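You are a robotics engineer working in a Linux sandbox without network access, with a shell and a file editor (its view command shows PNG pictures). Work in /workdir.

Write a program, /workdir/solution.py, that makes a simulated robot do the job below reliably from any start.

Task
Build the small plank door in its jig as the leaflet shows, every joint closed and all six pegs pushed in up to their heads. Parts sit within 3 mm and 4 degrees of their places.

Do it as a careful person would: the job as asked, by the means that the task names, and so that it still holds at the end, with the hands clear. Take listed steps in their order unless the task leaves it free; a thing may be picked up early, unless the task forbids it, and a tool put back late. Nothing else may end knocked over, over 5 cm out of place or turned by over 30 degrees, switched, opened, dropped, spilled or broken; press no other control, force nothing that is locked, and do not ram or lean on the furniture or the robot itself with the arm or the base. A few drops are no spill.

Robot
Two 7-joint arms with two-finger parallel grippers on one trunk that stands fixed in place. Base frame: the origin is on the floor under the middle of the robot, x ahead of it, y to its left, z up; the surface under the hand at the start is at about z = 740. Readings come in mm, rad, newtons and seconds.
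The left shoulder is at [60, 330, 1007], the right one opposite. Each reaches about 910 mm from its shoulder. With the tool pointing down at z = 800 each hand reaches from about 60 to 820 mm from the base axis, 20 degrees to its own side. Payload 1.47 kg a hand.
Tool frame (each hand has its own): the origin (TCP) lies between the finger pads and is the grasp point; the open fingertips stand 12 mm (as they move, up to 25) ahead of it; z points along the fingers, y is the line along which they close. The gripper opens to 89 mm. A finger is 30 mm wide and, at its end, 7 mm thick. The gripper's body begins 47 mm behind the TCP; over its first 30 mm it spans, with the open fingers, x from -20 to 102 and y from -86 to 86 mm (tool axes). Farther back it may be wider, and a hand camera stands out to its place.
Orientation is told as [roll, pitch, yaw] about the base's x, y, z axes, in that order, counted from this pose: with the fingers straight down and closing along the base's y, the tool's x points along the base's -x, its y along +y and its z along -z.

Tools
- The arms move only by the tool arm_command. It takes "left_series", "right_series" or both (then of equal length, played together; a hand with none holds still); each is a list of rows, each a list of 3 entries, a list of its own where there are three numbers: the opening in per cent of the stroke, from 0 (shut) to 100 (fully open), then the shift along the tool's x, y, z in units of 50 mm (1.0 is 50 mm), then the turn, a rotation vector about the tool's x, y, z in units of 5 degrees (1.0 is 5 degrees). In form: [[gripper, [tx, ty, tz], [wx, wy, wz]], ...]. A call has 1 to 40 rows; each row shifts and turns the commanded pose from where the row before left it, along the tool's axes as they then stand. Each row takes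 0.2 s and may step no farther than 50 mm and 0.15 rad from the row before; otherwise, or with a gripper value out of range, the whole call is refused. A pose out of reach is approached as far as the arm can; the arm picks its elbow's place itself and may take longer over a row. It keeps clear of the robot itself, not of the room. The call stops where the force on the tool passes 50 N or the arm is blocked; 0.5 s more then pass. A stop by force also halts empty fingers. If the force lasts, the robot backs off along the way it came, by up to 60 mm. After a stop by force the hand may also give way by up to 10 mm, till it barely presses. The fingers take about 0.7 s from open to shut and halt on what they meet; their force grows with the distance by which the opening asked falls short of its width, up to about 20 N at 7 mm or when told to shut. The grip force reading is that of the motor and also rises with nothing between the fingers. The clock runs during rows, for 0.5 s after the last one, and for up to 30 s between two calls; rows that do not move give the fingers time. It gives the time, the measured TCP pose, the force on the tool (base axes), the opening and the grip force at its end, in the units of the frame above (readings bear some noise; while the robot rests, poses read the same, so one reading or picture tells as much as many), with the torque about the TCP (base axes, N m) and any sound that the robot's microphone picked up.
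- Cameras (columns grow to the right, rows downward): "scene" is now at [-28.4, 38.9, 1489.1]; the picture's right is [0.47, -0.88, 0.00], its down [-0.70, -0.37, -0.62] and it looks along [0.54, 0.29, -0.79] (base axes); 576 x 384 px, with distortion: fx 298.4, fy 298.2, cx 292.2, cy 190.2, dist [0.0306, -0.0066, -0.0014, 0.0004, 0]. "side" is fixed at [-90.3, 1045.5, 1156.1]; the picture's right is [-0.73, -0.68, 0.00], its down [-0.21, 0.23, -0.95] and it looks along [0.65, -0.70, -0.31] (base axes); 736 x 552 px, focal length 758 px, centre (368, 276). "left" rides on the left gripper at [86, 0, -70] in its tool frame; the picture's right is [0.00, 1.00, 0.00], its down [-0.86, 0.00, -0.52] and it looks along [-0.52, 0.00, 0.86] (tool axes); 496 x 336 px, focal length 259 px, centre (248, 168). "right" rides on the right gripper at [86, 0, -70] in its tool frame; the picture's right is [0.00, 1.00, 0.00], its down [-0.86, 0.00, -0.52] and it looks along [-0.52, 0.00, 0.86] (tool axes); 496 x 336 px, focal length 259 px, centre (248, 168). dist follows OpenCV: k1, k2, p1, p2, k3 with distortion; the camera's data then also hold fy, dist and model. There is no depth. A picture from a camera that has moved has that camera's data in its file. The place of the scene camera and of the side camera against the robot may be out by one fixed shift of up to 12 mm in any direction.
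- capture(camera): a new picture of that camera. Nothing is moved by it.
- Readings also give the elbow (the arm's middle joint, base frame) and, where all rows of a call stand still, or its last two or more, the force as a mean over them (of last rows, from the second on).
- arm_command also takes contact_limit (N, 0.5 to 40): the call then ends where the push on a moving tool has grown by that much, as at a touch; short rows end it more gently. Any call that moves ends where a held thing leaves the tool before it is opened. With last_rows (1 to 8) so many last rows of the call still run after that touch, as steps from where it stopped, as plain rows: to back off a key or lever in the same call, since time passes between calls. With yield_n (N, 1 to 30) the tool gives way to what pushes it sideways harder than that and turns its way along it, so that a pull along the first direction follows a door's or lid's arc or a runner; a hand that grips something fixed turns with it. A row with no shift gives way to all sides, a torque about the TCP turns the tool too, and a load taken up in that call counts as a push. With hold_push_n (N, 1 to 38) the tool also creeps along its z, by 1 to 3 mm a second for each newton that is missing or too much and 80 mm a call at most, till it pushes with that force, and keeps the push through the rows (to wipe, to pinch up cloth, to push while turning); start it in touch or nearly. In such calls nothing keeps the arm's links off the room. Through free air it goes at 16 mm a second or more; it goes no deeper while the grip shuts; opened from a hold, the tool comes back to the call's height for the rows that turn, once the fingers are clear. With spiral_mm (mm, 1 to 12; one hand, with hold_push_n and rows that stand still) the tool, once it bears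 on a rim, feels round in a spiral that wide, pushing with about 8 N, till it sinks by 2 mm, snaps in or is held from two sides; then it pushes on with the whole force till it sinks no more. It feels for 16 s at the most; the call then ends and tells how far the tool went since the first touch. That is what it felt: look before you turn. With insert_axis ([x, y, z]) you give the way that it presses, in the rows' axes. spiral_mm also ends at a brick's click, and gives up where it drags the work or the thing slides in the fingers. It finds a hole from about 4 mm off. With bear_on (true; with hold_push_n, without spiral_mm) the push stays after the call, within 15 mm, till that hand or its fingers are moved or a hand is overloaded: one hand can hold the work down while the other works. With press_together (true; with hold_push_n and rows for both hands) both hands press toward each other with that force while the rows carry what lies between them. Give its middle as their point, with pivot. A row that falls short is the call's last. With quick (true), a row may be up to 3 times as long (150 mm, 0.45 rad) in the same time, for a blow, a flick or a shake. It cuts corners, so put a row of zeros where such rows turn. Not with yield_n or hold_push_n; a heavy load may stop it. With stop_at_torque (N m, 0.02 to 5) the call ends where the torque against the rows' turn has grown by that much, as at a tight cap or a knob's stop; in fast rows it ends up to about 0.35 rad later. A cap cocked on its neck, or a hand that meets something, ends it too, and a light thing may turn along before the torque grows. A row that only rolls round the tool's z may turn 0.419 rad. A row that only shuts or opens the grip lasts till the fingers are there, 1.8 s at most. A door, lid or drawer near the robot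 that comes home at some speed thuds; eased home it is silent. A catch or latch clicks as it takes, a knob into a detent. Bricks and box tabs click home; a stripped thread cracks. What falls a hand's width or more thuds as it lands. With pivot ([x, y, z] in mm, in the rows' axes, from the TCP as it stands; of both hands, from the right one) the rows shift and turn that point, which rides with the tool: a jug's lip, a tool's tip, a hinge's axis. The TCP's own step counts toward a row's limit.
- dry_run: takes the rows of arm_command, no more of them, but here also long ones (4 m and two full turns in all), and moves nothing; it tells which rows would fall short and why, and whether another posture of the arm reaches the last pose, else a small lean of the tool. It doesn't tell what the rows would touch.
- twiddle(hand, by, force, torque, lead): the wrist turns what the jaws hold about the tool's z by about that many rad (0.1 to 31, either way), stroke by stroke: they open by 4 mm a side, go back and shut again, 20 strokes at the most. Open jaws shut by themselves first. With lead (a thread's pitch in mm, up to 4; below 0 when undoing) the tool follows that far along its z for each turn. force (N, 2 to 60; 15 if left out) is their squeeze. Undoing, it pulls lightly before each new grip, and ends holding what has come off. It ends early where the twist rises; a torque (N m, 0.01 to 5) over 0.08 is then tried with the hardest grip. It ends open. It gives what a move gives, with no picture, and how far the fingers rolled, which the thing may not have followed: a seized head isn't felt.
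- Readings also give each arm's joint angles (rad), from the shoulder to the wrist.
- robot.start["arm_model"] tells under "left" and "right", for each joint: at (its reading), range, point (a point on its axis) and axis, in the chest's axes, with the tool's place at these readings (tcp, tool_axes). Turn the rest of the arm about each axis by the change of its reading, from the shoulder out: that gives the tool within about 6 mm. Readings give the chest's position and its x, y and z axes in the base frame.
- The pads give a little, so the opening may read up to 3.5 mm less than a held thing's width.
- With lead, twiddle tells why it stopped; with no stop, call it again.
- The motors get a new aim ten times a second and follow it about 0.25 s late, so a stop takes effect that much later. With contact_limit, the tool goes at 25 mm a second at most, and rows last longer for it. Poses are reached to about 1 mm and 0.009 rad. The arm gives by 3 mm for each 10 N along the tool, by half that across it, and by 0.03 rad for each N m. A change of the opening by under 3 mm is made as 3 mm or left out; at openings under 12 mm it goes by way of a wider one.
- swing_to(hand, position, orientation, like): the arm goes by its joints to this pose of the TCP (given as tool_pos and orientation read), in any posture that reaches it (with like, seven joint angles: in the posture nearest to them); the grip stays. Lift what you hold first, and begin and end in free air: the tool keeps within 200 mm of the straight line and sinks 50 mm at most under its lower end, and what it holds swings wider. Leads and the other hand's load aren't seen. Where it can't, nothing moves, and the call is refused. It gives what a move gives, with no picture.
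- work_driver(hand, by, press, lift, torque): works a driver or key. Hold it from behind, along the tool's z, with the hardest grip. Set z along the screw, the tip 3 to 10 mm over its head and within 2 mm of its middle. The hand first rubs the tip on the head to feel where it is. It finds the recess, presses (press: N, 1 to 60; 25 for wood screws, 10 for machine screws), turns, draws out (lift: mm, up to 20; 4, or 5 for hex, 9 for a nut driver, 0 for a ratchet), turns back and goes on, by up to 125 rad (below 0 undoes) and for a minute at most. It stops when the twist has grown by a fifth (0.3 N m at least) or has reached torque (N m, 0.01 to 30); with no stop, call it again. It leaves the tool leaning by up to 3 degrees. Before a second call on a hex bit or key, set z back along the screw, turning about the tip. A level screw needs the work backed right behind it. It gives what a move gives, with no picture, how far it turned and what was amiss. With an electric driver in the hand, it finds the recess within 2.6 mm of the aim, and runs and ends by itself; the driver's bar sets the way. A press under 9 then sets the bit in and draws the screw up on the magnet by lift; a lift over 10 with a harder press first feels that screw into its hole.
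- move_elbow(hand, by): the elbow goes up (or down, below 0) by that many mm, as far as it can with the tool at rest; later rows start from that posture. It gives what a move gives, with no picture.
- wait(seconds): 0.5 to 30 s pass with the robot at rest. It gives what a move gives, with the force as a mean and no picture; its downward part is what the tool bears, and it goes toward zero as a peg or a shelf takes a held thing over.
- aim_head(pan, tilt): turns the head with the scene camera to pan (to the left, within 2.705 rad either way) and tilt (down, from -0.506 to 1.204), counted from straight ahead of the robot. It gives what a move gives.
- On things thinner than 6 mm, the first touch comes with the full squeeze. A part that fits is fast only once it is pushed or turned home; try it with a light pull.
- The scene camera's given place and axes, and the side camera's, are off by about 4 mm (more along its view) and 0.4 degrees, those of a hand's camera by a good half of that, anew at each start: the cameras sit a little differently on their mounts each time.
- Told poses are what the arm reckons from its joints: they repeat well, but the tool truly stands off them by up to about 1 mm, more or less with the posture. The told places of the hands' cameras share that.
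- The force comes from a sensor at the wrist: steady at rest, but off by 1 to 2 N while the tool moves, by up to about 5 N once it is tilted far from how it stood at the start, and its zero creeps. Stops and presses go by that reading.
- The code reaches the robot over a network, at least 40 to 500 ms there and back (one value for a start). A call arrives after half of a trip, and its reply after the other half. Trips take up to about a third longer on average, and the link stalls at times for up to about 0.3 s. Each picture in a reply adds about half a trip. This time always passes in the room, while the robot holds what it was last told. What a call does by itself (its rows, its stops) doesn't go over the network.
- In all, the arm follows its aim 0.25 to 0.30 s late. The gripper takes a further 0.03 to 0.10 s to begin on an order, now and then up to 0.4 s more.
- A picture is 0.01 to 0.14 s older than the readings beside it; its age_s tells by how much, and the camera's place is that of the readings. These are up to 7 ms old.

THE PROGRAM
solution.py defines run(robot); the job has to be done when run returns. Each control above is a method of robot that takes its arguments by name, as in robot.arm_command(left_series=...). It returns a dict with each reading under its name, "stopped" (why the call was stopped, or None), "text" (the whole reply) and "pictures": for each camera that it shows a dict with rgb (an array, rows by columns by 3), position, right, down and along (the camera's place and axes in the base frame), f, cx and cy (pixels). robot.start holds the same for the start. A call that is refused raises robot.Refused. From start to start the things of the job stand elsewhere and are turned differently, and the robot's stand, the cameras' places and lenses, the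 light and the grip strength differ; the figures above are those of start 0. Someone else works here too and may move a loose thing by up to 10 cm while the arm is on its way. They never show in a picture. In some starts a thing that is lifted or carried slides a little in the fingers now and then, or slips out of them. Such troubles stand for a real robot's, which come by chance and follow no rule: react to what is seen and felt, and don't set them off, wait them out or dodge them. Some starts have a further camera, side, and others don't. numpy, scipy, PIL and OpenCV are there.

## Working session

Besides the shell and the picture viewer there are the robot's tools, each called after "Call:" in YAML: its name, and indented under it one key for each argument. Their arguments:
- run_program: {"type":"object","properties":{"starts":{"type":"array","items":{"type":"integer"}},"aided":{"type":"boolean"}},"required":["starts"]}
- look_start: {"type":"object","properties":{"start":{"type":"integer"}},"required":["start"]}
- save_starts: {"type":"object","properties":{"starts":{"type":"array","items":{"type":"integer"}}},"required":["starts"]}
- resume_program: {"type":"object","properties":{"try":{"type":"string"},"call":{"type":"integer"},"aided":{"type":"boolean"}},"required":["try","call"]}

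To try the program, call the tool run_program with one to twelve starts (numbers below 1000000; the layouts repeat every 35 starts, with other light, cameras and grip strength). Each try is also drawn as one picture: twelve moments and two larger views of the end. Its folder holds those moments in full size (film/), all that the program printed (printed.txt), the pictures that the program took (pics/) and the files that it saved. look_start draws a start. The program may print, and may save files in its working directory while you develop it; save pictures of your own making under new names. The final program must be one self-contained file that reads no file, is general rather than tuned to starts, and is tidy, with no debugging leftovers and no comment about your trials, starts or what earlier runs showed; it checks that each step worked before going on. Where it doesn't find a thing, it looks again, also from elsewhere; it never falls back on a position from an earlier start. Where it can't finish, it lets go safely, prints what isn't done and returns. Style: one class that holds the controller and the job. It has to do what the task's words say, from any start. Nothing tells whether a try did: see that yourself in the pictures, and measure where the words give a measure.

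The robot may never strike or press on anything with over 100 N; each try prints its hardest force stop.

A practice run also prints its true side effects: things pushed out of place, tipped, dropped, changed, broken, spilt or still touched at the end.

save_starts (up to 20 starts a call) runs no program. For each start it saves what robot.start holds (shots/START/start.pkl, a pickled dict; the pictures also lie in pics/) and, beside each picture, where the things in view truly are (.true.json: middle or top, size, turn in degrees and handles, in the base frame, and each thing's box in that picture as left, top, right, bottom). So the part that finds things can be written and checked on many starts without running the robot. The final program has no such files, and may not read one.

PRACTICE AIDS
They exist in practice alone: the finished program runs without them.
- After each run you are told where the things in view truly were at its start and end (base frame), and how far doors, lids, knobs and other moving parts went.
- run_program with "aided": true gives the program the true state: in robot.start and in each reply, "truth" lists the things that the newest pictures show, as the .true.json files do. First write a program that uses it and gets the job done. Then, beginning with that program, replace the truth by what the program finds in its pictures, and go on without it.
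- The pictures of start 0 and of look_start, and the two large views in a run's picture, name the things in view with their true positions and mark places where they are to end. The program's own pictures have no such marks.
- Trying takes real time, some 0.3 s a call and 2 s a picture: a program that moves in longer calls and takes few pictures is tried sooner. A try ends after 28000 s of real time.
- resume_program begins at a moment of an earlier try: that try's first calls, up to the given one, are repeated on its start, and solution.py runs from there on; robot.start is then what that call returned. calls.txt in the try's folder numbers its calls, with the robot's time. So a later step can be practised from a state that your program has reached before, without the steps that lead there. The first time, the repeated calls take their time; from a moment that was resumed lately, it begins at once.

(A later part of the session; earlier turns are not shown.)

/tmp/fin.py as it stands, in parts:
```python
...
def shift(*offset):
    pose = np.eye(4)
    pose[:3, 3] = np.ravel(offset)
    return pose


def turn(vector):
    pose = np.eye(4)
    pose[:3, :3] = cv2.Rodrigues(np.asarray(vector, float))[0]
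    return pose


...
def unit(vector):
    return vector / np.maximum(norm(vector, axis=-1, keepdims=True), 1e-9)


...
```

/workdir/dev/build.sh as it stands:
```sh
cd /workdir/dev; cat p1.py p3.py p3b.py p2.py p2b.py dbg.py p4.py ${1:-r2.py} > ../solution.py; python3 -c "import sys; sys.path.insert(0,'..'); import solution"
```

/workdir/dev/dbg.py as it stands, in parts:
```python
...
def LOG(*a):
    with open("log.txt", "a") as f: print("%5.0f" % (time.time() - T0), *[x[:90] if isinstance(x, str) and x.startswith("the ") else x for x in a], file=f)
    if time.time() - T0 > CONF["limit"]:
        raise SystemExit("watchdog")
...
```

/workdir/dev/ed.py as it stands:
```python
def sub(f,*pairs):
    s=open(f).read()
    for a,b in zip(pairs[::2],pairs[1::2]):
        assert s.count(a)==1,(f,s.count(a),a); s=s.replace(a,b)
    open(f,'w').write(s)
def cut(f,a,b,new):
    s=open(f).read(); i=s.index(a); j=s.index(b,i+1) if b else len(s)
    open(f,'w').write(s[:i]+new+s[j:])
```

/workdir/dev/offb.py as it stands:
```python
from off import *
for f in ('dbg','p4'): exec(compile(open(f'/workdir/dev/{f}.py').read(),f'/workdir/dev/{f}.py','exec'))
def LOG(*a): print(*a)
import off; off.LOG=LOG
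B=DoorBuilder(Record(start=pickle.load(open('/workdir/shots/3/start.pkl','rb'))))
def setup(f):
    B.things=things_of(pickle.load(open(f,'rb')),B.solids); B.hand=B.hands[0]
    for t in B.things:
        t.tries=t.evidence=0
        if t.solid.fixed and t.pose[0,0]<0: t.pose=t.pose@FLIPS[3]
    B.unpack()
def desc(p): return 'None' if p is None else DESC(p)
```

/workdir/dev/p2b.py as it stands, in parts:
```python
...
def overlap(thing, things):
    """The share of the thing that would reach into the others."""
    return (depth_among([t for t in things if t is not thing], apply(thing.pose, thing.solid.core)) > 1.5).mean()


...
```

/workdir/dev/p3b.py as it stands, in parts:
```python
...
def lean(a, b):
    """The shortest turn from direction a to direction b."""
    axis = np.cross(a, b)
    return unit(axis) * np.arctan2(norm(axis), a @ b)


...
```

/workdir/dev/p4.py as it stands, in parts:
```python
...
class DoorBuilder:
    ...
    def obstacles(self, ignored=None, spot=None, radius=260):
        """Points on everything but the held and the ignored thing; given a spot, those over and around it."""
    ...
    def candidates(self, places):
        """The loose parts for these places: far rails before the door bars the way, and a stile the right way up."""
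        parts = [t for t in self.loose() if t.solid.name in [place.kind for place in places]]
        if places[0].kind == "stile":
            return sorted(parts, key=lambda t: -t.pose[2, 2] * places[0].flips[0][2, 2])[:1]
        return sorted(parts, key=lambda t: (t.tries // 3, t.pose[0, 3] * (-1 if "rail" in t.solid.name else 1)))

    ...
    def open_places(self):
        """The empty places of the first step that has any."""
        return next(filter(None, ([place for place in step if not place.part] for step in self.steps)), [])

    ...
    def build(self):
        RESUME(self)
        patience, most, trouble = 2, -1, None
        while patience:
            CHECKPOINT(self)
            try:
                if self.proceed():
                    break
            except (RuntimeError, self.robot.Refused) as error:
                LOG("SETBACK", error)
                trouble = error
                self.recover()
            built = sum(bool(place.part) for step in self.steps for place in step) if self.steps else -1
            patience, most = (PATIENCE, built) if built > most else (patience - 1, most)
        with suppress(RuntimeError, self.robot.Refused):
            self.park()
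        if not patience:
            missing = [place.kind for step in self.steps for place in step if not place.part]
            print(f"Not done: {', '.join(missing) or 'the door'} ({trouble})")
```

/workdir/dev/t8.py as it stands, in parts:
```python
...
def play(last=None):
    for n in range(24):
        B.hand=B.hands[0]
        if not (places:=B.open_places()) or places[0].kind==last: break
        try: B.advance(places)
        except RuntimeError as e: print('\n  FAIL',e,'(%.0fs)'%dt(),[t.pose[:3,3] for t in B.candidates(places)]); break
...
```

```bash
cd /workdir/dev; cat > t45.py <<'E'
# planning only: boards lying at random where a fall could leave them
from t8 import *
import t8, io, contextlib
from scipy.optimize import linprog
def settle(part,x,y,yaw):
    cloud=B.obstacles(part); spin=turn(Z*yaw); n=Z
    for it in range(4):
        R=turn(lean(Z,n))@spin
        A=R[:2,:2]; loc=np.linalg.solve(A,(cloud[:,:2]-(x,y)).T).T
        pts=cloud[(np.abs(loc)<(33,66)).all(1)]
        if len(pts) and pts[:,2].max()>B.table+56: return None
        cor=np.array([[*(A@(a,b)+(x,y)),B.table] for a in(-33,33) for b in(-66,66)])
        P=np.r_[pts,cor]-(x,y,0)
        r=linprog([0,0,1],A_ub=-np.c_[P[:,:2],np.ones(len(P))],b_ub=-P[:,2],bounds=[(None,None)]*3).x
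        n=unit(np.r_[-r[:2],1])
    if n[2]<0.7: return None
    return shift(np.array([x,y,r[2]])+4*n)@turn(lean(Z,n))@spin@turn(Y*np.pi/2)
def prepare(s,k):
    setup(sorted(glob.glob(f'../runs/*_start{s}/things.pkl'))[-1])
    rng=np.random.default_rng(k); nb=rng.integers(4)
    order=B.steps[0]+B.steps[1]+(B.steps[2]+B.steps[3])[:nb]
    for pl in order:
        t=[t for t in B.candidates([pl])][0]; t.pose=pl.pose@pl.flips[0]; t.place,pl.part,pl.flip=pl,t,pl.flips[0]
    part=B.candidates(B.open_places())[0]; part.tries=1
    while True:
        u=rng.random()**1.5; p=part.pose[:2,3]*(1-u)+u*B.open_places()[-1].pose[:2,3]+rng.normal(size=2)*55
        pose=settle(part,*p,rng.normal()*0.8)
        if pose is not None and overlap(Record(solid=part.solid,pose=pose),[t for t in B.things if t is not part])<0.01: break
    part.pose=pose; return part,nb
if __name__=='__main__':
  for k in range(int(sys.argv[1]),int(sys.argv[2])):
    s=[61,68,45,124,73,36,70,89][k%8]
    part,nb=prepare(s,k)
    print('\n==',k,'jig',B.jig.pose[:2,3].round(),'nb',nb,'at',(part.pose-B.jig.pose)[:3,3].round(),'tilt %.0f'%np.degrees(np.arccos(min(1,abs(part.pose[2,0])))),end=' ')
    play('stile'); print('\n RESULT',k,'OK' if part.place else 'BAD',part.tries,flush=True)
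E
timeout 100 python3 t45.py 0 2 | cut -c1-170; sh build.sh; cat conf.json
```

```text
== 0 jig [522. 240.] nb 3 at [  87. -257.   22.] tilt 16 
  board at [609. -17. 762.] -> [522. 325. 902.] cost 2.6 ease 0.97 w 66/80 pick [ 22. -10. -115.] home [-58. -69. 50.] short 24 grip [-4. 2. 0.] n50 (20s) 
 RESULT 0 OK 2

== 1 jig [573. 289.] nb 1 at [ -58. -230.   24.] tilt 5 
  board at [514. 59. 762.] -> [573. 374. 835.] cost 3.0 ease 0.70 w 66/80 pick [15. -0. 90.] home [ -31. -85. -110.] short 28 grip [-16. 12. 0.] n52 (15s) 
  board at [592. -31. 780.] -> [573. 204. 901.] cost -1.7 ease 1.00 w 8/22 pick [ 0. -0. 90.] home [ 0. -0. -90.] short 0 grip [ 0. 0. 18.] n45 (0s) 
  board at [632. -31. 780.] -> [573. 374. 901.] cost -1.6 ease 0.70 w 8/22 pick [ 0. -0. -90.] home [ 0. -0. 90.] short 0 grip [ 0. 0. 18.] n46 (0s) 
 RESULT 1 OK 2
{"limit":4200,"text":1}
```

```bash
cd /workdir/dev; python3 - <<'E'
from ed import sub
sub('p4.py','''                LOG("SETBACK", error)
                trouble = error
''','''                LOG("SETBACK", error)
                print(f"Setback: {error}")
''')
sub('p4.py','patience, most, trouble = 2, -1, None','patience, most = 2, -1')
sub('p4.py','''print(f"Not done: {', '.join(missing) or 'the door'} ({trouble})")''','''print("Not done:", ", ".join(missing) or "the door")''')
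E
sh build.sh; (nohup nice -n 19 python3 t45.py 2 90 > /tmp/mc.txt 2>&1 &)
```

```text
(no output)
```

Call:
run_program:
  starts: [142,143,144,145,146,147,148,149,150,151,152,153]

```text
start 142: the program ran to its end; ended at 1726 s after 768 calls; force stops 0; side effects: none; picture: runs/025_start142/film.png
truly, at the start (base frame, mm): door stile middle [438.0, 240.0, 760.0], turned 90.0 degrees; door stile middle [358.0, 306.0, 760.0], turned -90.0 degrees; end rail middle [705.0, 600.0, 751.0], turned -89.0 degrees; middle rail middle [751.0, 523.0, 810.0], turned -180.0 degrees; end rail middle [697.0, 395.0, 751.0], turned -23.0 degrees; door board middle [512.0, -80.0, 781.0], turned -90.0 degrees; door board middle [552.0, -80.0, 781.0], turned -90.0 degrees; door board middle [592.0, -80.0, 781.0], turned -90.0 degrees; door board middle [632.0, -80.0, 781.0], turned -90.0 degrees; oak peg middle [420.0, 579.0, 767.0], turned -90.0 degrees; oak peg middle [420.0, 541.0, 767.0], turned -90.0 degrees; oak peg middle [420.0, 503.0, 767.0], turned -90.0 degrees; oak peg middle [420.0, -41.0, 767.0], turned -90.0 degrees; oak peg middle [420.0, -79.0, 767.0], turned -90.0 degrees; oak peg middle [420.0, -117.0, 767.0], turned -90.0 degrees; brass lever middle [520.0, -250.0, 759.0], turned -90.0 degrees
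truly, at the end (base frame, mm): door stile middle [572.0, 240.0, 790.0], turned 90.0 degrees; door stile middle [572.0, 240.0, 950.0], turned 90.0 degrees; end rail middle [572.0, 75.0, 870.0], turned 90.0 degrees; middle rail middle [572.0, 239.0, 870.0], turned 90.0 degrees; end rail middle [572.0, 405.0, 870.0], turned -90.0 degrees; door board middle [572.0, 324.0, 836.0], turned 90.0 degrees; door board middle [572.0, 155.0, 836.0], turned -90.0 degrees; door board middle [572.0, 154.0, 902.0], turned -90.0 degrees; door board middle [572.0, 324.0, 902.0], turned -90.0 degrees; oak peg middle [568.0, 404.0, 786.0], turned -90.0 degrees; oak peg middle [569.0, 404.0, 952.0], turned -90.0 degrees; oak peg middle [568.0, 74.0, 786.0], turned -90.0 degrees; oak peg middle [568.0, 240.0, 786.0], turned -90.0 degrees; oak peg middle [569.0, 240.0, 952.0], turned -90.0 degrees; oak peg middle [568.0, 74.0, 952.0], turned -90.0 degrees; dead bolt middle [372.0, -548.0, 747.0], turned -90.0 degrees
Setback: the end rail didn't come free

start 143: the program ran to its end; ended at 1899 s after 911 calls; force stops 0; side effects: none; picture: runs/025_start143/film.png
truly, at the start (base frame, mm): 
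truly, at the end (base frame, mm): door stile middle [722.0, 240.0, 790.0], turned 90.0 degrees; door stile middle [722.0, 240.0, 950.0], turned -90.0 degrees; end rail middle [722.0, 75.0, 870.0], turned 90.0 degrees; middle rail middle [722.0, 240.0, 870.0], turned 90.0 degrees; end rail middle [722.0, 405.0, 870.0], turned -90.0 degrees; door board middle [722.0, 155.0, 836.0], turned -90.0 degrees; door board middle [722.0, 325.0, 836.0], turned -90.0 degrees; door board middle [722.0, 155.0, 902.0], turned 90.0 degrees; door board middle [722.0, 325.0, 902.0], turned 90.0 degrees; oak peg middle [718.0, 241.0, 786.0], turned -90.0 degrees; oak peg middle [718.0, 406.0, 786.0], turned -90.0 degrees; oak peg middle [718.0, 75.0, 786.0], turned -90.0 degrees; oak peg middle [719.0, 76.0, 952.0], turned -90.0 degrees; oak peg middle [719.0, 406.0, 952.0], turned -90.0 degrees; oak peg middle [719.0, 241.0, 953.0], turned -90.0 degrees; door wedge middle [70.0, 637.0, 750.0], turned 95.0 degrees

start 144: the program ran to its end; ended at 2105 s after 870 calls; force stops 0; side effects: none; picture: runs/025_start144/film.png
truly, at the start (base frame, mm): 
truly, at the end (base frame, mm): door stile middle [671.0, 341.0, 790.0], turned 90.0 degrees; door stile middle [672.0, 340.0, 950.0], turned -90.0 degrees; end rail middle [672.0, 175.0, 870.0], turned 89.0 degrees; middle rail middle [672.0, 340.0, 870.0], turned 90.0 degrees; end rail middle [672.0, 505.0, 870.0], turned -90.0 degrees; door board middle [672.0, 255.0, 836.0], turned -90.0 degrees; door board middle [671.0, 424.0, 836.0], turned -90.0 degrees; door board middle [672.0, 425.0, 902.0], turned -90.0 degrees; door board middle [672.0, 255.0, 902.0], turned -90.0 degrees; oak peg middle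 [668.0, 506.0, 786.0], turned -90.0 degrees; oak peg middle [668.0, 176.0, 786.0], turned -90.0 degrees; oak peg middle [668.0, 341.0, 786.0], turned -90.0 degrees; oak peg middle [669.0, 340.0, 952.0], turned -90.0 degrees; oak peg middle [668.0, 174.0, 952.0], turned -90.0 degrees; oak peg middle [669.0, 505.0, 952.0], turned -90.0 degrees; dead bolt middle [472.0, -448.0, 747.0], turned -90.0 degrees
Setback: the fingers met something beside the peg
Setback: the peg isn't where it was

start 145: the program ran to its end; ended at 1639 s after 748 calls; force stops 0; side effects: none; picture: runs/025_start145/film.png
truly, at the start (base frame, mm): door stile middle [468.0, 372.0, 760.0], turned 103.0 degrees; door stile middle [377.0, 340.0, 760.0], turned -90.0 degrees; end rail middle [314.0, 596.0, 751.0], turned 171.0 degrees; middle rail middle [770.0, 706.0, 761.0], turned 114.0 degrees; end rail middle [633.0, 699.0, 754.0], turned -102.0 degrees; door board middle [512.0, 20.0, 781.0], turned -90.0 degrees; door board middle [552.0, 20.0, 781.0], turned -90.0 degrees; door board middle [592.0, 20.0, 781.0], turned -90.0 degrees; door board middle [632.0, 20.0, 781.0], turned -90.0 degrees; oak peg middle [420.0, 679.0, 767.0], turned -90.0 degrees; oak peg middle [420.0, 641.0, 767.0], turned -90.0 degrees; oak peg middle [420.0, 603.0, 767.0], turned -90.0 degrees; oak peg middle [420.0, 59.0, 767.0], turned -90.0 degrees; oak peg middle [420.0, 21.0, 767.0], turned -90.0 degrees; oak peg middle [420.0, -17.0, 767.0], turned -90.0 degrees; brass lever middle [520.0, -150.0, 759.0], turned -90.0 degrees
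truly, at the end (base frame, mm): door stile middle [572.0, 340.0, 790.0], turned -90.0 degrees; door stile middle [572.0, 341.0, 950.0], turned -90.0 degrees; end rail middle [572.0, 176.0, 870.0], turned 90.0 degrees; middle rail middle [572.0, 341.0, 870.0], turned -90.0 degrees; end rail middle [572.0, 506.0, 870.0], turned -90.0 degrees; door board middle [572.0, 256.0, 836.0], turned -90.0 degrees; door board middle [572.0, 425.0, 836.0], turned -90.0 degrees; door board middle [572.0, 425.0, 902.0], turned -90.0 degrees; door board middle [572.0, 255.0, 902.0], turned 90.0 degrees; oak peg middle [568.0, 506.0, 786.0], turned -90.0 degrees; oak peg middle [568.0, 341.0, 786.0], turned -90.0 degrees; oak peg middle [569.0, 506.0, 952.0], turned -90.0 degrees; oak peg middle [568.0, 175.0, 786.0], turned -90.0 degrees; oak peg middle [569.0, 176.0, 952.0], turned -90.0 degrees; oak peg middle [569.0, 341.0, 952.0], turned -90.0 degrees; dead bolt middle [372.0, -448.0, 747.0], turned -90.0 degrees

start 146: the program ran to its end; ended at 1848 s after 839 calls; force stops 0; side effects: none; picture: runs/025_start146/film.png
truly, at the start (base frame, mm): door stile middle [589.0, 224.0, 760.0], turned -90.0 degrees; door stile middle [449.0, 328.0, 760.0], turned -84.0 degrees; end rail middle [634.0, 687.0, 751.0], turned 93.0 degrees; middle rail middle [774.0, 300.0, 754.0], turned -141.0 degrees; end rail middle [799.0, 526.0, 751.0], turned 152.0 degrees; door board middle [612.0, -80.0, 781.0], turned -90.0 degrees; door board middle [652.0, -80.0, 781.0], turned -90.0 degrees; door board middle [692.0, -80.0, 781.0], turned -90.0 degrees; door board middle [732.0, -80.0, 781.0], turned -90.0 degrees; oak peg middle [520.0, 579.0, 767.0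], turned -90.0 degrees; oak peg middle [520.0, 541.0, 767.0], turned -90.0 degrees; oak peg middle [520.0, 503.0, 767.0], turned -90.0 degrees; oak peg middle [520.0, -41.0, 767.0], turned -90.0 degrees; oak peg middle [520.0, -79.0, 767.0], turned -90.0 degrees; oak peg middle [520.0, -117.0, 767.0], turned -90.0 degrees; brass lever middle [620.0, -250.0, 759.0], turned -90.0 degrees
truly, at the end (base frame, mm): door stile middle [672.0, 240.0, 790.0], turned 90.0 degrees; door stile middle [672.0, 240.0, 950.0], turned 90.0 degrees; end rail middle [672.0, 74.0, 870.0], turned 90.0 degrees; middle rail middle [672.0, 239.0, 870.0], turned 90.0 degrees; end rail middle [672.0, 404.0, 870.0], turned -90.0 degrees; door board middle [672.0, 324.0, 836.0], turned -90.0 degrees; door board middle [672.0, 154.0, 836.0], turned -90.0 degrees; door board middle [672.0, 325.0, 902.0], turned -90.0 degrees; door board middle [672.0, 154.0, 902.0], turned 90.0 degrees; oak peg middle [668.0, 404.0, 786.0], turned -90.0 degrees; oak peg middle [668.0, 240.0, 786.0], turned -90.0 degrees; oak peg middle [668.0, 75.0, 786.0], turned -90.0 degrees; oak peg middle [669.0, 74.0, 952.0], turned -89.0 degrees; oak peg middle [669.0, 240.0, 952.0], turned -90.0 degrees; oak peg middle [669.0, 405.0, 952.0], turned -90.0 degrees; dead bolt middle [472.0, -548.0, 747.0], turned -90.0 degrees

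start 147: the program ran to its end; ended at 1783 s after 819 calls; force stops 0; side effects: none; picture: runs/025_start147/film.png
truly, at the start (base frame, mm): door stile middle [471.0, 218.0, 760.0], turned -88.0 degrees; door stile middle [404.0, 147.0, 760.0], turned -86.0 degrees; end rail middle [610.0, 371.0, 796.0], turned -180.0 degrees; middle rail middle [759.0, 454.0, 775.0], turned 95.0 degrees; end rail middle [744.0, 319.0, 751.0], turned -7.0 degrees; door board middle [562.0, -80.0, 781.0], turned -90.0 degrees; door board middle [602.0, -80.0, 781.0], turned -90.0 degrees; door board middle [642.0, -80.0, 781.0], turned -90.0 degrees; door board middle [682.0, -80.0, 781.0], turned -90.0 degrees; oak peg middle [470.0, 579.0, 767.0], turned -90.0 degrees; oak peg middle [470.0, 541.0, 767.0], turned -90.0 degrees; oak peg middle [470.0, 503.0, 767.0], turned -90.0 degrees; oak peg middle [470.0, -41.0, 767.0], turned -90.0 degrees; oak peg middle [470.0, -79.0, 767.0], turned -90.0 degrees; oak peg middle [470.0, -117.0, 767.0], turned -90.0 degrees; brass lever middle [570.0, -249.0, 759.0], turned -90.0 degrees
truly, at the end (base frame, mm): door stile middle [621.0, 241.0, 790.0], turned 90.0 degrees; door stile middle [622.0, 241.0, 950.0], turned 90.0 degrees; end rail middle [622.0, 406.0, 870.0], turned -89.0 degrees; middle rail middle [622.0, 241.0, 870.0], turned 90.0 degrees; end rail middle [622.0, 76.0, 870.0], turned 90.0 degrees; door board middle [622.0, 156.0, 836.0], turned 90.0 degrees; door board middle [622.0, 326.0, 836.0], turned -90.0 degrees; door board middle [622.0, 155.0, 902.0], turned -90.0 degrees; door board middle [622.0, 325.0, 902.0], turned -90.0 degrees; oak peg middle [618.0, 405.0, 952.0],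 turned -90.0 degrees; oak peg middle [619.0, 241.0, 952.0], turned -90.0 degrees; oak peg middle [619.0, 76.0, 952.0], turned -90.0 degrees; oak peg middle [618.0, 406.0, 786.0], turned -90.0 degrees; oak peg middle [618.0, 241.0, 786.0], turned -90.0 degrees; oak peg middle [618.0, 75.0, 786.0], turned -90.0 degrees; dead bolt middle [422.0, -548.0, 747.0], turned -90.0 degrees

start 148: the program ran to its end; ended at 1778 s after 812 calls; force stops 0; side effects: none; picture: runs/025_start148/film.png
truly, at the start (base frame, mm): 
truly, at the end (base frame, mm): door stile middle [522.0, 240.0, 790.0], turned -90.0 degrees; door stile middle [522.0, 241.0, 950.0], turned 90.0 degrees; end rail middle [522.0, 406.0, 870.0], turned -90.0 degrees; middle rail middle [522.0, 241.0, 870.0], turned 90.0 degrees; end rail middle [522.0, 75.0, 870.0], turned 90.0 degrees; door board middle [522.0, 325.0, 836.0], turned 90.0 degrees; door board middle [522.0, 156.0, 836.0], turned -90.0 degrees; door board middle [522.0, 326.0, 902.0], turned 90.0 degrees; door board middle [522.0, 156.0, 902.0], turned 90.0 degrees; oak peg middle [519.0, 240.0, 952.0], turned -90.0 degrees; oak peg middle [518.0, 75.0, 952.0], turned -90.0 degrees; oak peg middle [518.0, 406.0, 952.0], turned -90.0 degrees; oak peg middle [518.0, 406.0, 786.0], turned -90.0 degrees; oak peg middle [518.0, 76.0, 786.0], turned -91.0 degrees; oak peg middle [518.0, 240.0, 786.0], turned -90.0 degrees; dead bolt middle [322.0, -548.0, 747.0], turned -90.0 degrees

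start 149: the program ran to its end; ended at 1745 s after 844 calls; force stops 0; side effects: none; picture: runs/025_start149/film.png
truly, at the start (base frame, mm): door stile middle [521.0, 128.0, 760.0], turned 90.0 degrees; door stile middle [423.0, 253.0, 760.0], turned -97.0 degrees; end rail middle [547.0, 711.0, 751.0], turned -87.0 degrees; middle rail middle [520.0, 359.0, 782.0], turned 67.0 degrees; end rail middle [726.0, 648.0, 751.0], turned 5.0 degrees; door board middle [562.0, -30.0, 781.0], turned -90.0 degrees; door board middle [602.0, -30.0, 781.0], turned -90.0 degrees; door board middle [642.0, -30.0, 781.0], turned -90.0 degrees; door board middle [682.0, -30.0, 781.0], turned -90.0 degrees; oak peg middle [470.0, 629.0, 767.0], turned -90.0 degrees; oak peg middle [470.0, 591.0, 767.0], turned -90.0 degrees; oak peg middle [470.0, 553.0, 767.0], turned -90.0 degrees; oak peg middle [470.0, 9.0, 767.0], turned -90.0 degrees; oak peg middle [470.0, -29.0, 767.0], turned -90.0 degrees; oak peg middle [470.0, -67.0, 767.0], turned -90.0 degrees; brass lever middle [570.0, -199.0, 759.0], turned -90.0 degrees
truly, at the end (base frame, mm): door stile middle [621.0, 290.0, 790.0], turned 90.0 degrees; door stile middle [621.0, 290.0, 950.0], turned 90.0 degrees; end rail middle [621.0, 455.0, 870.0], turned -90.0 degrees; middle rail middle [621.0, 290.0, 870.0], turned -90.0 degrees; end rail middle [621.0, 125.0, 870.0], turned 90.0 degrees; door board middle [621.0, 374.0, 836.0], turned -90.0 degrees; door board middle [622.0, 205.0, 836.0], turned 90.0 degrees; door board middle [621.0, 375.0, 902.0], turned 90.0 degrees; door board middle [621.0, 205.0, 902.0], turned -90.0 degrees; oak peg middle [618.0, 290.0, 786.0], turned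 -90.0 degrees; oak peg middle [618.0, 455.0, 786.0], turned -90.0 degrees; oak peg middle [618.0, 125.0, 786.0], turned -90.0 degrees; oak peg middle [618.0, 455.0, 952.0], turned -90.0 degrees; oak peg middle [618.0, 125.0, 952.0], turned -90.0 degrees; oak peg middle [617.0, 291.0, 953.0], turned -90.0 degrees; dead bolt middle [422.0, -498.0, 747.0], turned -90.0 degrees
Setback: the middle rail isn't where it was
Setback: the stile slipped out
Setback: the peg slipped out

start 150: the program ran to its end; ended at 1649 s after 872 calls; force stops 0; side effects: none; picture: runs/025_start150/film.png
truly, at the start (base frame, mm): door stile middle [540.0, 288.0, 760.0], turned -95.0 degrees; door stile middle [403.0, 225.0, 760.0], turned -95.0 degrees; end rail middle [692.0, 650.0, 751.0], turned 53.0 degrees; middle rail middle [732.0, 439.0, 751.0], turned 164.0 degrees; end rail middle [373.0, 538.0, 751.0], turned 163.0 degrees; door board middle [562.0, -80.0, 781.0], turned -90.0 degrees; door board middle [602.0, -80.0, 781.0], turned -90.0 degrees; door board middle [642.0, -80.0, 781.0], turned -90.0 degrees; door board middle [682.0, -80.0, 781.0], turned -90.0 degrees; oak peg middle [470.0, 579.0, 767.0], turned -90.0 degrees; oak peg middle [470.0, 541.0, 767.0], turned -90.0 degrees; oak peg middle [470.0, 503.0, 767.0], turned -90.0 degrees; oak peg middle [470.0, -41.0, 767.0], turned -90.0 degrees; oak peg middle [470.0, -79.0, 767.0], turned -90.0 degrees; oak peg middle [470.0, -117.0, 767.0], turned -90.0 degrees; brass lever middle [570.0, -250.0, 759.0], turned -90.0 degrees
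truly, at the end (base frame, mm): door stile middle [622.0, 240.0, 790.0], turned 90.0 degrees; door stile middle [622.0, 240.0, 950.0], turned 90.0 degrees; end rail middle [622.0, 75.0, 870.0], turned 90.0 degrees; middle rail middle [622.0, 240.0, 870.0], turned -90.0 degrees; end rail middle [622.0, 405.0, 870.0], turned -90.0 degrees; door board middle [622.0, 155.0, 836.0], turned 90.0 degrees; door board middle [622.0, 325.0, 836.0], turned 90.0 degrees; door board middle [622.0, 155.0, 902.0], turned -90.0 degrees; door board middle [622.0, 325.0, 902.0], turned 90.0 degrees; oak peg middle [618.0, 405.0, 786.0], turned -90.0 degrees; oak peg middle [618.0, 240.0, 786.0], turned -90.0 degrees; oak peg middle [618.0, 74.0, 786.0], turned -90.0 degrees; oak peg middle [619.0, 74.0, 952.0], turned -90.0 degrees; oak peg middle [619.0, 405.0, 952.0], turned -90.0 degrees; oak peg middle [619.0, 240.0, 952.0], turned -90.0 degrees; dead bolt middle [422.0, -548.0, 747.0], turned -90.0 degrees
Setback: the end rail isn't where it was
Setback: the end rail isn't where it was
Setback: the stile slipped out

start 151: the program ran to its end; ended at 2285 s after 1147 calls; force stops 0; side effects: none; picture: runs/025_start151/film.png
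truly, at the start (base frame, mm): door stile middle [488.0, 224.0, 760.0], turned -92.0 degrees; door stile middle [404.0, 277.0, 760.0], turned -93.0 degrees; end rail middle [452.0, 704.0, 751.0], turned 166.0 degrees; middle rail middle [704.0, 462.0, 783.0], turned -24.0 degrees; end rail middle [752.0, 506.0, 793.0], turned -73.0 degrees; door board middle [562.0, -80.0, 781.0], turned -90.0 degrees; door board middle [602.0, -80.0, 781.0], turned -90.0 degrees; door board middle [642.0, -80.0, 781.0], turned -90.0 degrees; door board middle [682.0, -80.0, 781.0], turned -90.0 degrees; oak peg middle [470.0, 579.0, 767.0], turned -90.0 degrees; oak peg middle [470.0, 541.0, 767.0], turned -90.0 degrees; oak peg middle [470.0, 503.0, 767.0], turned -90.0 degrees; oak peg middle [470.0, -41.0, 767.0], turned -90.0 degrees; oak peg middle [470.0, -79.0, 767.0], turned -90.0 degrees; oak peg middle [470.0, -117.0, 767.0], turned -90.0 degrees; brass lever middle [570.0, -250.0, 759.0], turned -90.0 degrees
truly, at the end (base frame, mm): door stile middle [622.0, 240.0, 790.0], turned 90.0 degrees; door stile middle [622.0, 240.0, 950.0], turned 90.0 degrees; end rail middle [622.0, 75.0, 870.0], turned 89.0 degrees; middle rail middle [622.0, 240.0, 870.0], turned -90.0 degrees; end rail middle [622.0, 405.0, 870.0], turned -90.0 degrees; door board middle [622.0, 325.0, 836.0], turned 90.0 degrees; door board middle [622.0, 154.0, 836.0], turned -90.0 degrees; door board middle [622.0, 155.0, 902.0], turned 90.0 degrees; door board middle [622.0, 325.0, 902.0], turned 90.0 degrees; oak peg middle [597.0, 270.0, 759.0], turned 171.0 degrees; oak peg middle [618.0, 240.0, 786.0], turned -90.0 degrees; oak peg middle [618.0, 406.0, 786.0], turned -90.0 degrees; oak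 peg middle [618.0, 75.0, 786.0], turned -90.0 degrees; oak peg middle [618.0, 75.0, 952.0], turned -90.0 degrees; oak peg middle [619.0, 405.0, 952.0], turned -90.0 degrees; dead bolt middle [422.0, -548.0, 747.0], turned -90.0 degrees
Setback: the peg slipped out
Setback: no part can be taken
Setback: no part can be taken
Setback: no part can be taken
Setback: no part can be taken
Setback: no part can be taken
Setback: no part can be taken
Setback: no part can be taken
Setback: no part can be taken
Setback: no part can be taken
Setback: no part can be taken
Setback: no part can be taken
Setback: no part can be taken
Setback: no part can be taken
Setback: no part can be taken
Setback: no part can be taken
Setback: no part can be taken
Setback: no part can be taken
Setback: no part can be taken
Setback: no part can be taken
Setback: no part can be taken
Setback: no part can be taken
Setback: no part can be taken
Setback: no part can be taken
Setback: no part can be taken
Not done: peg

start 152: the program ran to its end; ended at 1611 s after 768 calls; force stops 0; side effects: none; picture: runs/025_start152/film.png
truly, at the start (base frame, mm): door stile middle [455.0, 234.0, 760.0], turned -89.0 degrees; door stile middle [345.0, 225.0, 760.0], turned -87.0 degrees; end rail middle [472.0, 564.0, 754.0], turned -2.0 degrees; middle rail middle [608.0, 685.0, 751.0], turned 143.0 degrees; end rail middle [677.0, 488.0, 751.0], turned 162.0 degrees; door board middle [512.0, -80.0, 781.0], turned -90.0 degrees; door board middle [552.0, -80.0, 781.0], turned -90.0 degrees; door board middle [592.0, -80.0, 781.0], turned -90.0 degrees; door board middle [632.0, -80.0, 781.0], turned -90.0 degrees; oak peg middle [420.0, 579.0, 767.0], turned -90.0 degrees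; oak peg middle [420.0, 541.0, 767.0], turned -90.0 degrees; oak peg middle [420.0, 503.0, 767.0], turned -90.0 degrees; oak peg middle [420.0, -41.0, 767.0], turned -90.0 degrees; oak peg middle [420.0, -79.0, 767.0], turned -90.0 degrees; oak peg middle [420.0, -117.0, 767.0], turned -90.0 degrees; door leaflet middle [790.0, 246.0, 873.0], turned -92.0 degrees
truly, at the end (base frame, mm): door stile middle [572.0, 240.0, 790.0], turned -90.0 degrees; door stile middle [572.0, 241.0, 950.0], turned -90.0 degrees; end rail middle [572.0, 406.0, 870.0], turned -90.0 degrees; middle rail middle [572.0, 241.0, 870.0], turned 90.0 degrees; end rail middle [572.0, 75.0, 870.0], turned 90.0 degrees; door board middle [572.0, 155.0, 836.0], turned 90.0 degrees; door board middle [572.0, 325.0, 836.0], turned -90.0 degrees; door board middle [572.0, 155.0, 902.0], turned 90.0 degrees; door board middle [572.0, 325.0, 902.0], turned 90.0 degrees; oak peg middle [568.0, 405.0, 786.0], turned -90.0 degrees; oak peg middle [569.0, 406.0, 952.0], turned -90.0 degrees; oak peg middle [569.0, 75.0, 952.0], turned -90.0 degrees; oak peg middle [569.0, 241.0, 952.0], turned -90.0 degrees; oak peg middle [568.0, 75.0, 786.0], turned -90.0 degrees; oak peg middle [568.0, 240.0, 786.0], turned -90.0 degrees; dead bolt middle [372.0, -548.0, 747.0], turned -90.0 degrees

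start 153: the program ran to its end; ended at 1623 s after 751 calls; force stops 0; side effects: none; picture: runs/025_start153/film.png
truly, at the start (base frame, mm): door stile middle [729.0, 249.0, 760.0], turned 90.0 degrees; door stile middle [401.0, 236.0, 760.0], turned -88.0 degrees; end rail middle [731.0, 593.0, 751.0], turned -136.0 degrees; middle rail middle [483.0, 227.0, 751.0], turned -6.0 degrees; end rail middle [548.0, 414.0, 762.0], turned 55.0 degrees; door board middle [562.0, -80.0, 781.0], turned -90.0 degrees; door board middle [602.0, -80.0, 781.0], turned -90.0 degrees; door board middle [642.0, -80.0, 781.0], turned -90.0 degrees; door board middle [682.0, -80.0, 781.0], turned -90.0 degrees; oak peg middle [470.0, 579.0, 767.0], turned -90.0 degrees; oak peg middle [470.0, 541.0, 767.0], turned -90.0 degrees; oak peg middle [470.0, 503.0, 767.0], turned -90.0 degrees; oak peg middle [470.0, -41.0, 767.0], turned -90.0 degrees; oak peg middle [470.0, -79.0, 767.0], turned -90.0 degrees; oak peg middle [470.0, -117.0, 767.0], turned -90.0 degrees; brass lever middle [570.0, -250.0, 759.0], turned -90.0 degrees
truly, at the end (base frame, mm): door stile middle [622.0, 240.0, 790.0], turned 90.0 degrees; door stile middle [622.0, 240.0, 950.0], turned -90.0 degrees; end rail middle [622.0, 75.0, 870.0], turned 90.0 degrees; middle rail middle [622.0, 240.0, 870.0], turned 90.0 degrees; end rail middle [622.0, 405.0, 870.0], turned -89.0 degrees; door board middle [622.0, 154.0, 836.0], turned -90.0 degrees; door board middle [622.0, 325.0, 836.0], turned 90.0 degrees; door board middle [622.0, 155.0, 902.0], turned -90.0 degrees; door board middle [622.0, 324.0, 902.0], turned 90.0 degrees; oak peg middle [617.0, 405.0, 952.0], turned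 -90.0 degrees; oak peg middle [618.0, 240.0, 952.0], turned -90.0 degrees; oak peg middle [619.0, 75.0, 952.0], turned -90.0 degrees; oak peg middle [618.0, 75.0, 786.0], turned -90.0 degrees; oak peg middle [618.0, 240.0, 786.0], turned -90.0 degrees; oak peg middle [618.0, 406.0, 786.0], turned -90.0 degrees; dead bolt middle [422.0, -548.0, 747.0], turned -90.0 degrees
```

```bash
cd /workdir; grep -v "   text\|   move\|swing" runs/025_start151/log.txt | grep -B12 -A14 "slipped out" | cut -c1-190; ls runs/025_start151/state_* | tr '\n' ' '; grep -c RESULT /tmp/mc.txt; grep -c "RESULT.*BAD" /tmp/mc.txt; for k in $(grep "RESULT.*BAD" /tmp/mc.txt | awk '{print $2}'); do grep -A2 "^== $k " /tmp/mc.txt | cut -c1-130; done; ls runs/025_start151/pics | tail -3
```

```text
  886 CHECKPOINT 419 view 107
  892    view 107
  899    view 108
  899   track peg unseen 132
  899   track peg 132 [0.79 0.79 0.57] [470.37 578.95 767.02] [ 0.51  0.64 -0.11 -9.17  0.   -0.  ]
  902 PLAN peg at [470. 579. 767.] -> [619. 240. 787.] cost 1.7 ease 0.55 w 12/26 pick [ -0. -20.   0.] home [  0. -20.   0.] short 0 grip [-36.  -0.  14.] n67
  914    view 109
  914   track peg 44 [0.7] [470.35 578.9  767.  ] [-0.02 -0.05 -0.03 -0.   -0.01  0.01]
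  918    view 110
  918   track peg 51 [0.72] [470.35 578.89 766.97] [-0.01  0.   -0.03 -0.   -0.   -0.  ]
  926    view 111
  926   track peg 27 [0.62 0.64 0.62] [432.32 578.39 840.59] [ 0.14  0.    0.11  0.   -0.44 -0.  ]
  938 SETBACK the peg slipped out
  938 CHECKPOINT 444 view 112
  942    view 112
  944    view 113
  947    view 114
  950    view 115
  952    view 116
  956    view 117
  958    view 118
  968   find peg 0.22 0.22 [591.74 256.01 751.17]
  975    view 119
  979    view 120
  985    view 121
  991    view 122
  997    view 123
runs/025_start151/state_0.pkl runs/025_start151/state_1011.pkl runs/025_start151/state_1023.pkl runs/025_start151/state_103.pkl runs/025_start151/state_1035.pkl runs/025_start151/state_1047.pkl runs/025_start151/state_1059.pkl runs/025_start151/state_1071.pkl runs/025_start151/state_1083.pkl runs/025_start151/state_1095.pkl runs/025_start151/state_1107.pkl runs/025_start151/state_1119.pkl runs/025_start151/state_1131.pkl runs/025_start151/state_140.pkl runs/025_start151/state_179.pkl runs/025_start151/state_216.pkl runs/025_start151/state_259.pkl runs/025_start151/state_302.pkl runs/025_start151/state_344.pkl runs/025_start151/state_382.pkl runs/025_start151/state_419.pkl runs/025_start151/state_444.pkl runs/025_start151/state_584.pkl runs/025_start151/state_621.pkl runs/025_start151/state_657.pkl runs/025_start151/state_68.pkl runs/025_start151/state_697.pkl runs/025_start151/state_750.pkl runs/025_start151/state_867.pkl runs/025_start151/state_879.pkl runs/025_start151/state_891.pkl runs/025_start151/state_903.pkl runs/025_start151/state_915.pkl runs/025_start151/state_927.pkl runs/025_start151/state_939.pkl runs/025_start151/state_951.pkl runs/025_start151/state_963.pkl runs/025_start151/state_975.pkl runs/025_start151/state_987.pkl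 runs/025_start151/state_999.pkl 70
16
== 4 jig [721. 240.] nb 2 at [ 105. -135.   11.] tilt 6 PLAN none board [781.36 -80.06 780.39]

  ASIDE right board at [781. -80. 780.] -> [661. -81. 780.] cost -18.5 ease 0.44 w 8/22 pick [31. -3. 91.] home [-29. -0. -90.] sh
== 7 jig [672. 239.] nb 3 at [  68. -171.   12.] tilt 12 PLAN none board [740.16  68.43 751.59]

  FAIL no part can be taken (4s) [array([740.16,  68.43, 751.59])]
== 15 jig [672. 239.] nb 3 at [  85. -252.   21.] tilt 17 PLAN none board [757.03 -12.65 760.22]

  DRAG right board [array([754., -11.]), array([754., -11.]), array([802.,  23.])] [  28.  -17. -109.] [  30.  -38. -142.] (22s) P
== 19 jig [672. 240.] nb 2 at [120. -82.  15.] tilt 9 PLAN none board [731.26 -80.63 780.57]

  ASIDE right board at [731. -81. 781.] -> [611. -80. 781.] cost -19.1 ease 0.72 w 8/22 pick [ 10. 0. -90.] home [-10. 0. 90.] sho
== 20 jig [721. 240.] nb 3 at [ 118. -176.    4.] tilt 0 PLAN none board [839.41  64.12 743.82]

  FAIL no part can be taken (3s) [array([839.41,  64.12, 743.82])]
== 26 jig [622. 240.] nb 3 at [ 117. -188.    4.] tilt 0 PLAN none board [738.74  51.53 743.48]

  DRAG right board [array([738.,  50.]), array([738.,  50.]), array([779., -45.])] [ 30. -17.  61.] [ 18. -29.  31.] (20s) PLAN no
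== 28 jig [721. 240.] nb 2 at [ 141. -172.    4.] tilt 0 PLAN none board [781.36 -80.06 780.39]

  ASIDE right board at [781. -80. 780.] -> [661. -81. 780.] cost -18.5 ease 0.44 w 8/22 pick [31. -3. 91.] home [-29. -0. -90.] sh
== 31 jig [672. 239.] nb 2 at [ 114. -187.    4.] tilt 0 PLAN none board [731.45 -80.9  780.11]

  ASIDE right board at [731. -81. 780.] -> [611. -81. 780.] cost -19.1 ease 0.74 w 8/22 pick [ 10. 0. -90.] home [-10. 0. 90.] sho
== 36 jig [721. 240.] nb 1 at [88.  3. 12.] tilt 7 PLAN none board [741.36 -80.24 780.38]

  ASIDE right board at [741. -80. 780.] -> [661. -81. 813.] cost -10.4 ease 1.00 w 8/22 pick [ 31. 0. -90.] home [61. 0. 90.] shor
== 39 jig [672. 239.] nb 3 at [ 161. -302.    4.] tilt 0 PLAN none board [832.23 -62.73 743.37]

  DRAG right board [array([826., -69.]), array([826., -69.]), array([808.,  20.])] [  36.  -33. -132.] [  15.  -46. -162.] (6s) PL
== 50 jig [622. 240.] nb 3 at [ 59. -67.  14.] tilt 15 PLAN none board [681.32 173.09 753.09]

  FAIL no part can be taken (13s) [array([681.32, 173.09, 753.09])]
== 52 jig [721. 240.] nb 3 at [ 133. -349.   16.] tilt 22 PLAN none board [ 854.19 -109.68  755.97]

  FAIL no part can be taken (4s) [array([ 854.19, -109.68,  755.97])]
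== 55 jig [672. 239.] nb 3 at [ 103. -120.   11.] tilt 6 PLAN none board [775.2  119.38 750.53]

  FAIL no part can be taken (22s) [array([775.2 , 119.38, 750.53])]
== 59 jig [672. 240.] nb 3 at [120. -17.  15.] tilt 9 PLAN none board [791.82 222.26 754.9 ]

  FAIL no part can be taken (37s) [array([791.82, 222.26, 754.9 ])]
== 60 jig [721. 240.] nb 0 at [81. -3. 12.] tilt 9 
  board at [701. -80. 780.] -> [721. 155. 836.] cost 1.1 ease 0.63 w 8/22 pick [-29. -0. 90.] home [-30. 0. 90.] short 56 grip [ 0

== 69 jig [622. 289.] nb 0 at [  67. -115.   12.] tilt 13 
  board at [602. -31. 781.] -> [622. 204. 836.] cost -0.4 ease 1.00 w 8/22 pick [ 10. -0. -90.] home [-10. 0. 90.] short 24 grip [
  board at [642. -31. 781.] -> [622. 374. 836.] cost -0.3 ease 0.70 w 8/22 pick [-10. -0. 90.] home [ 10. -0. -90.] short 24 grip 
994_left.png
997_left.json
997_left.png
```

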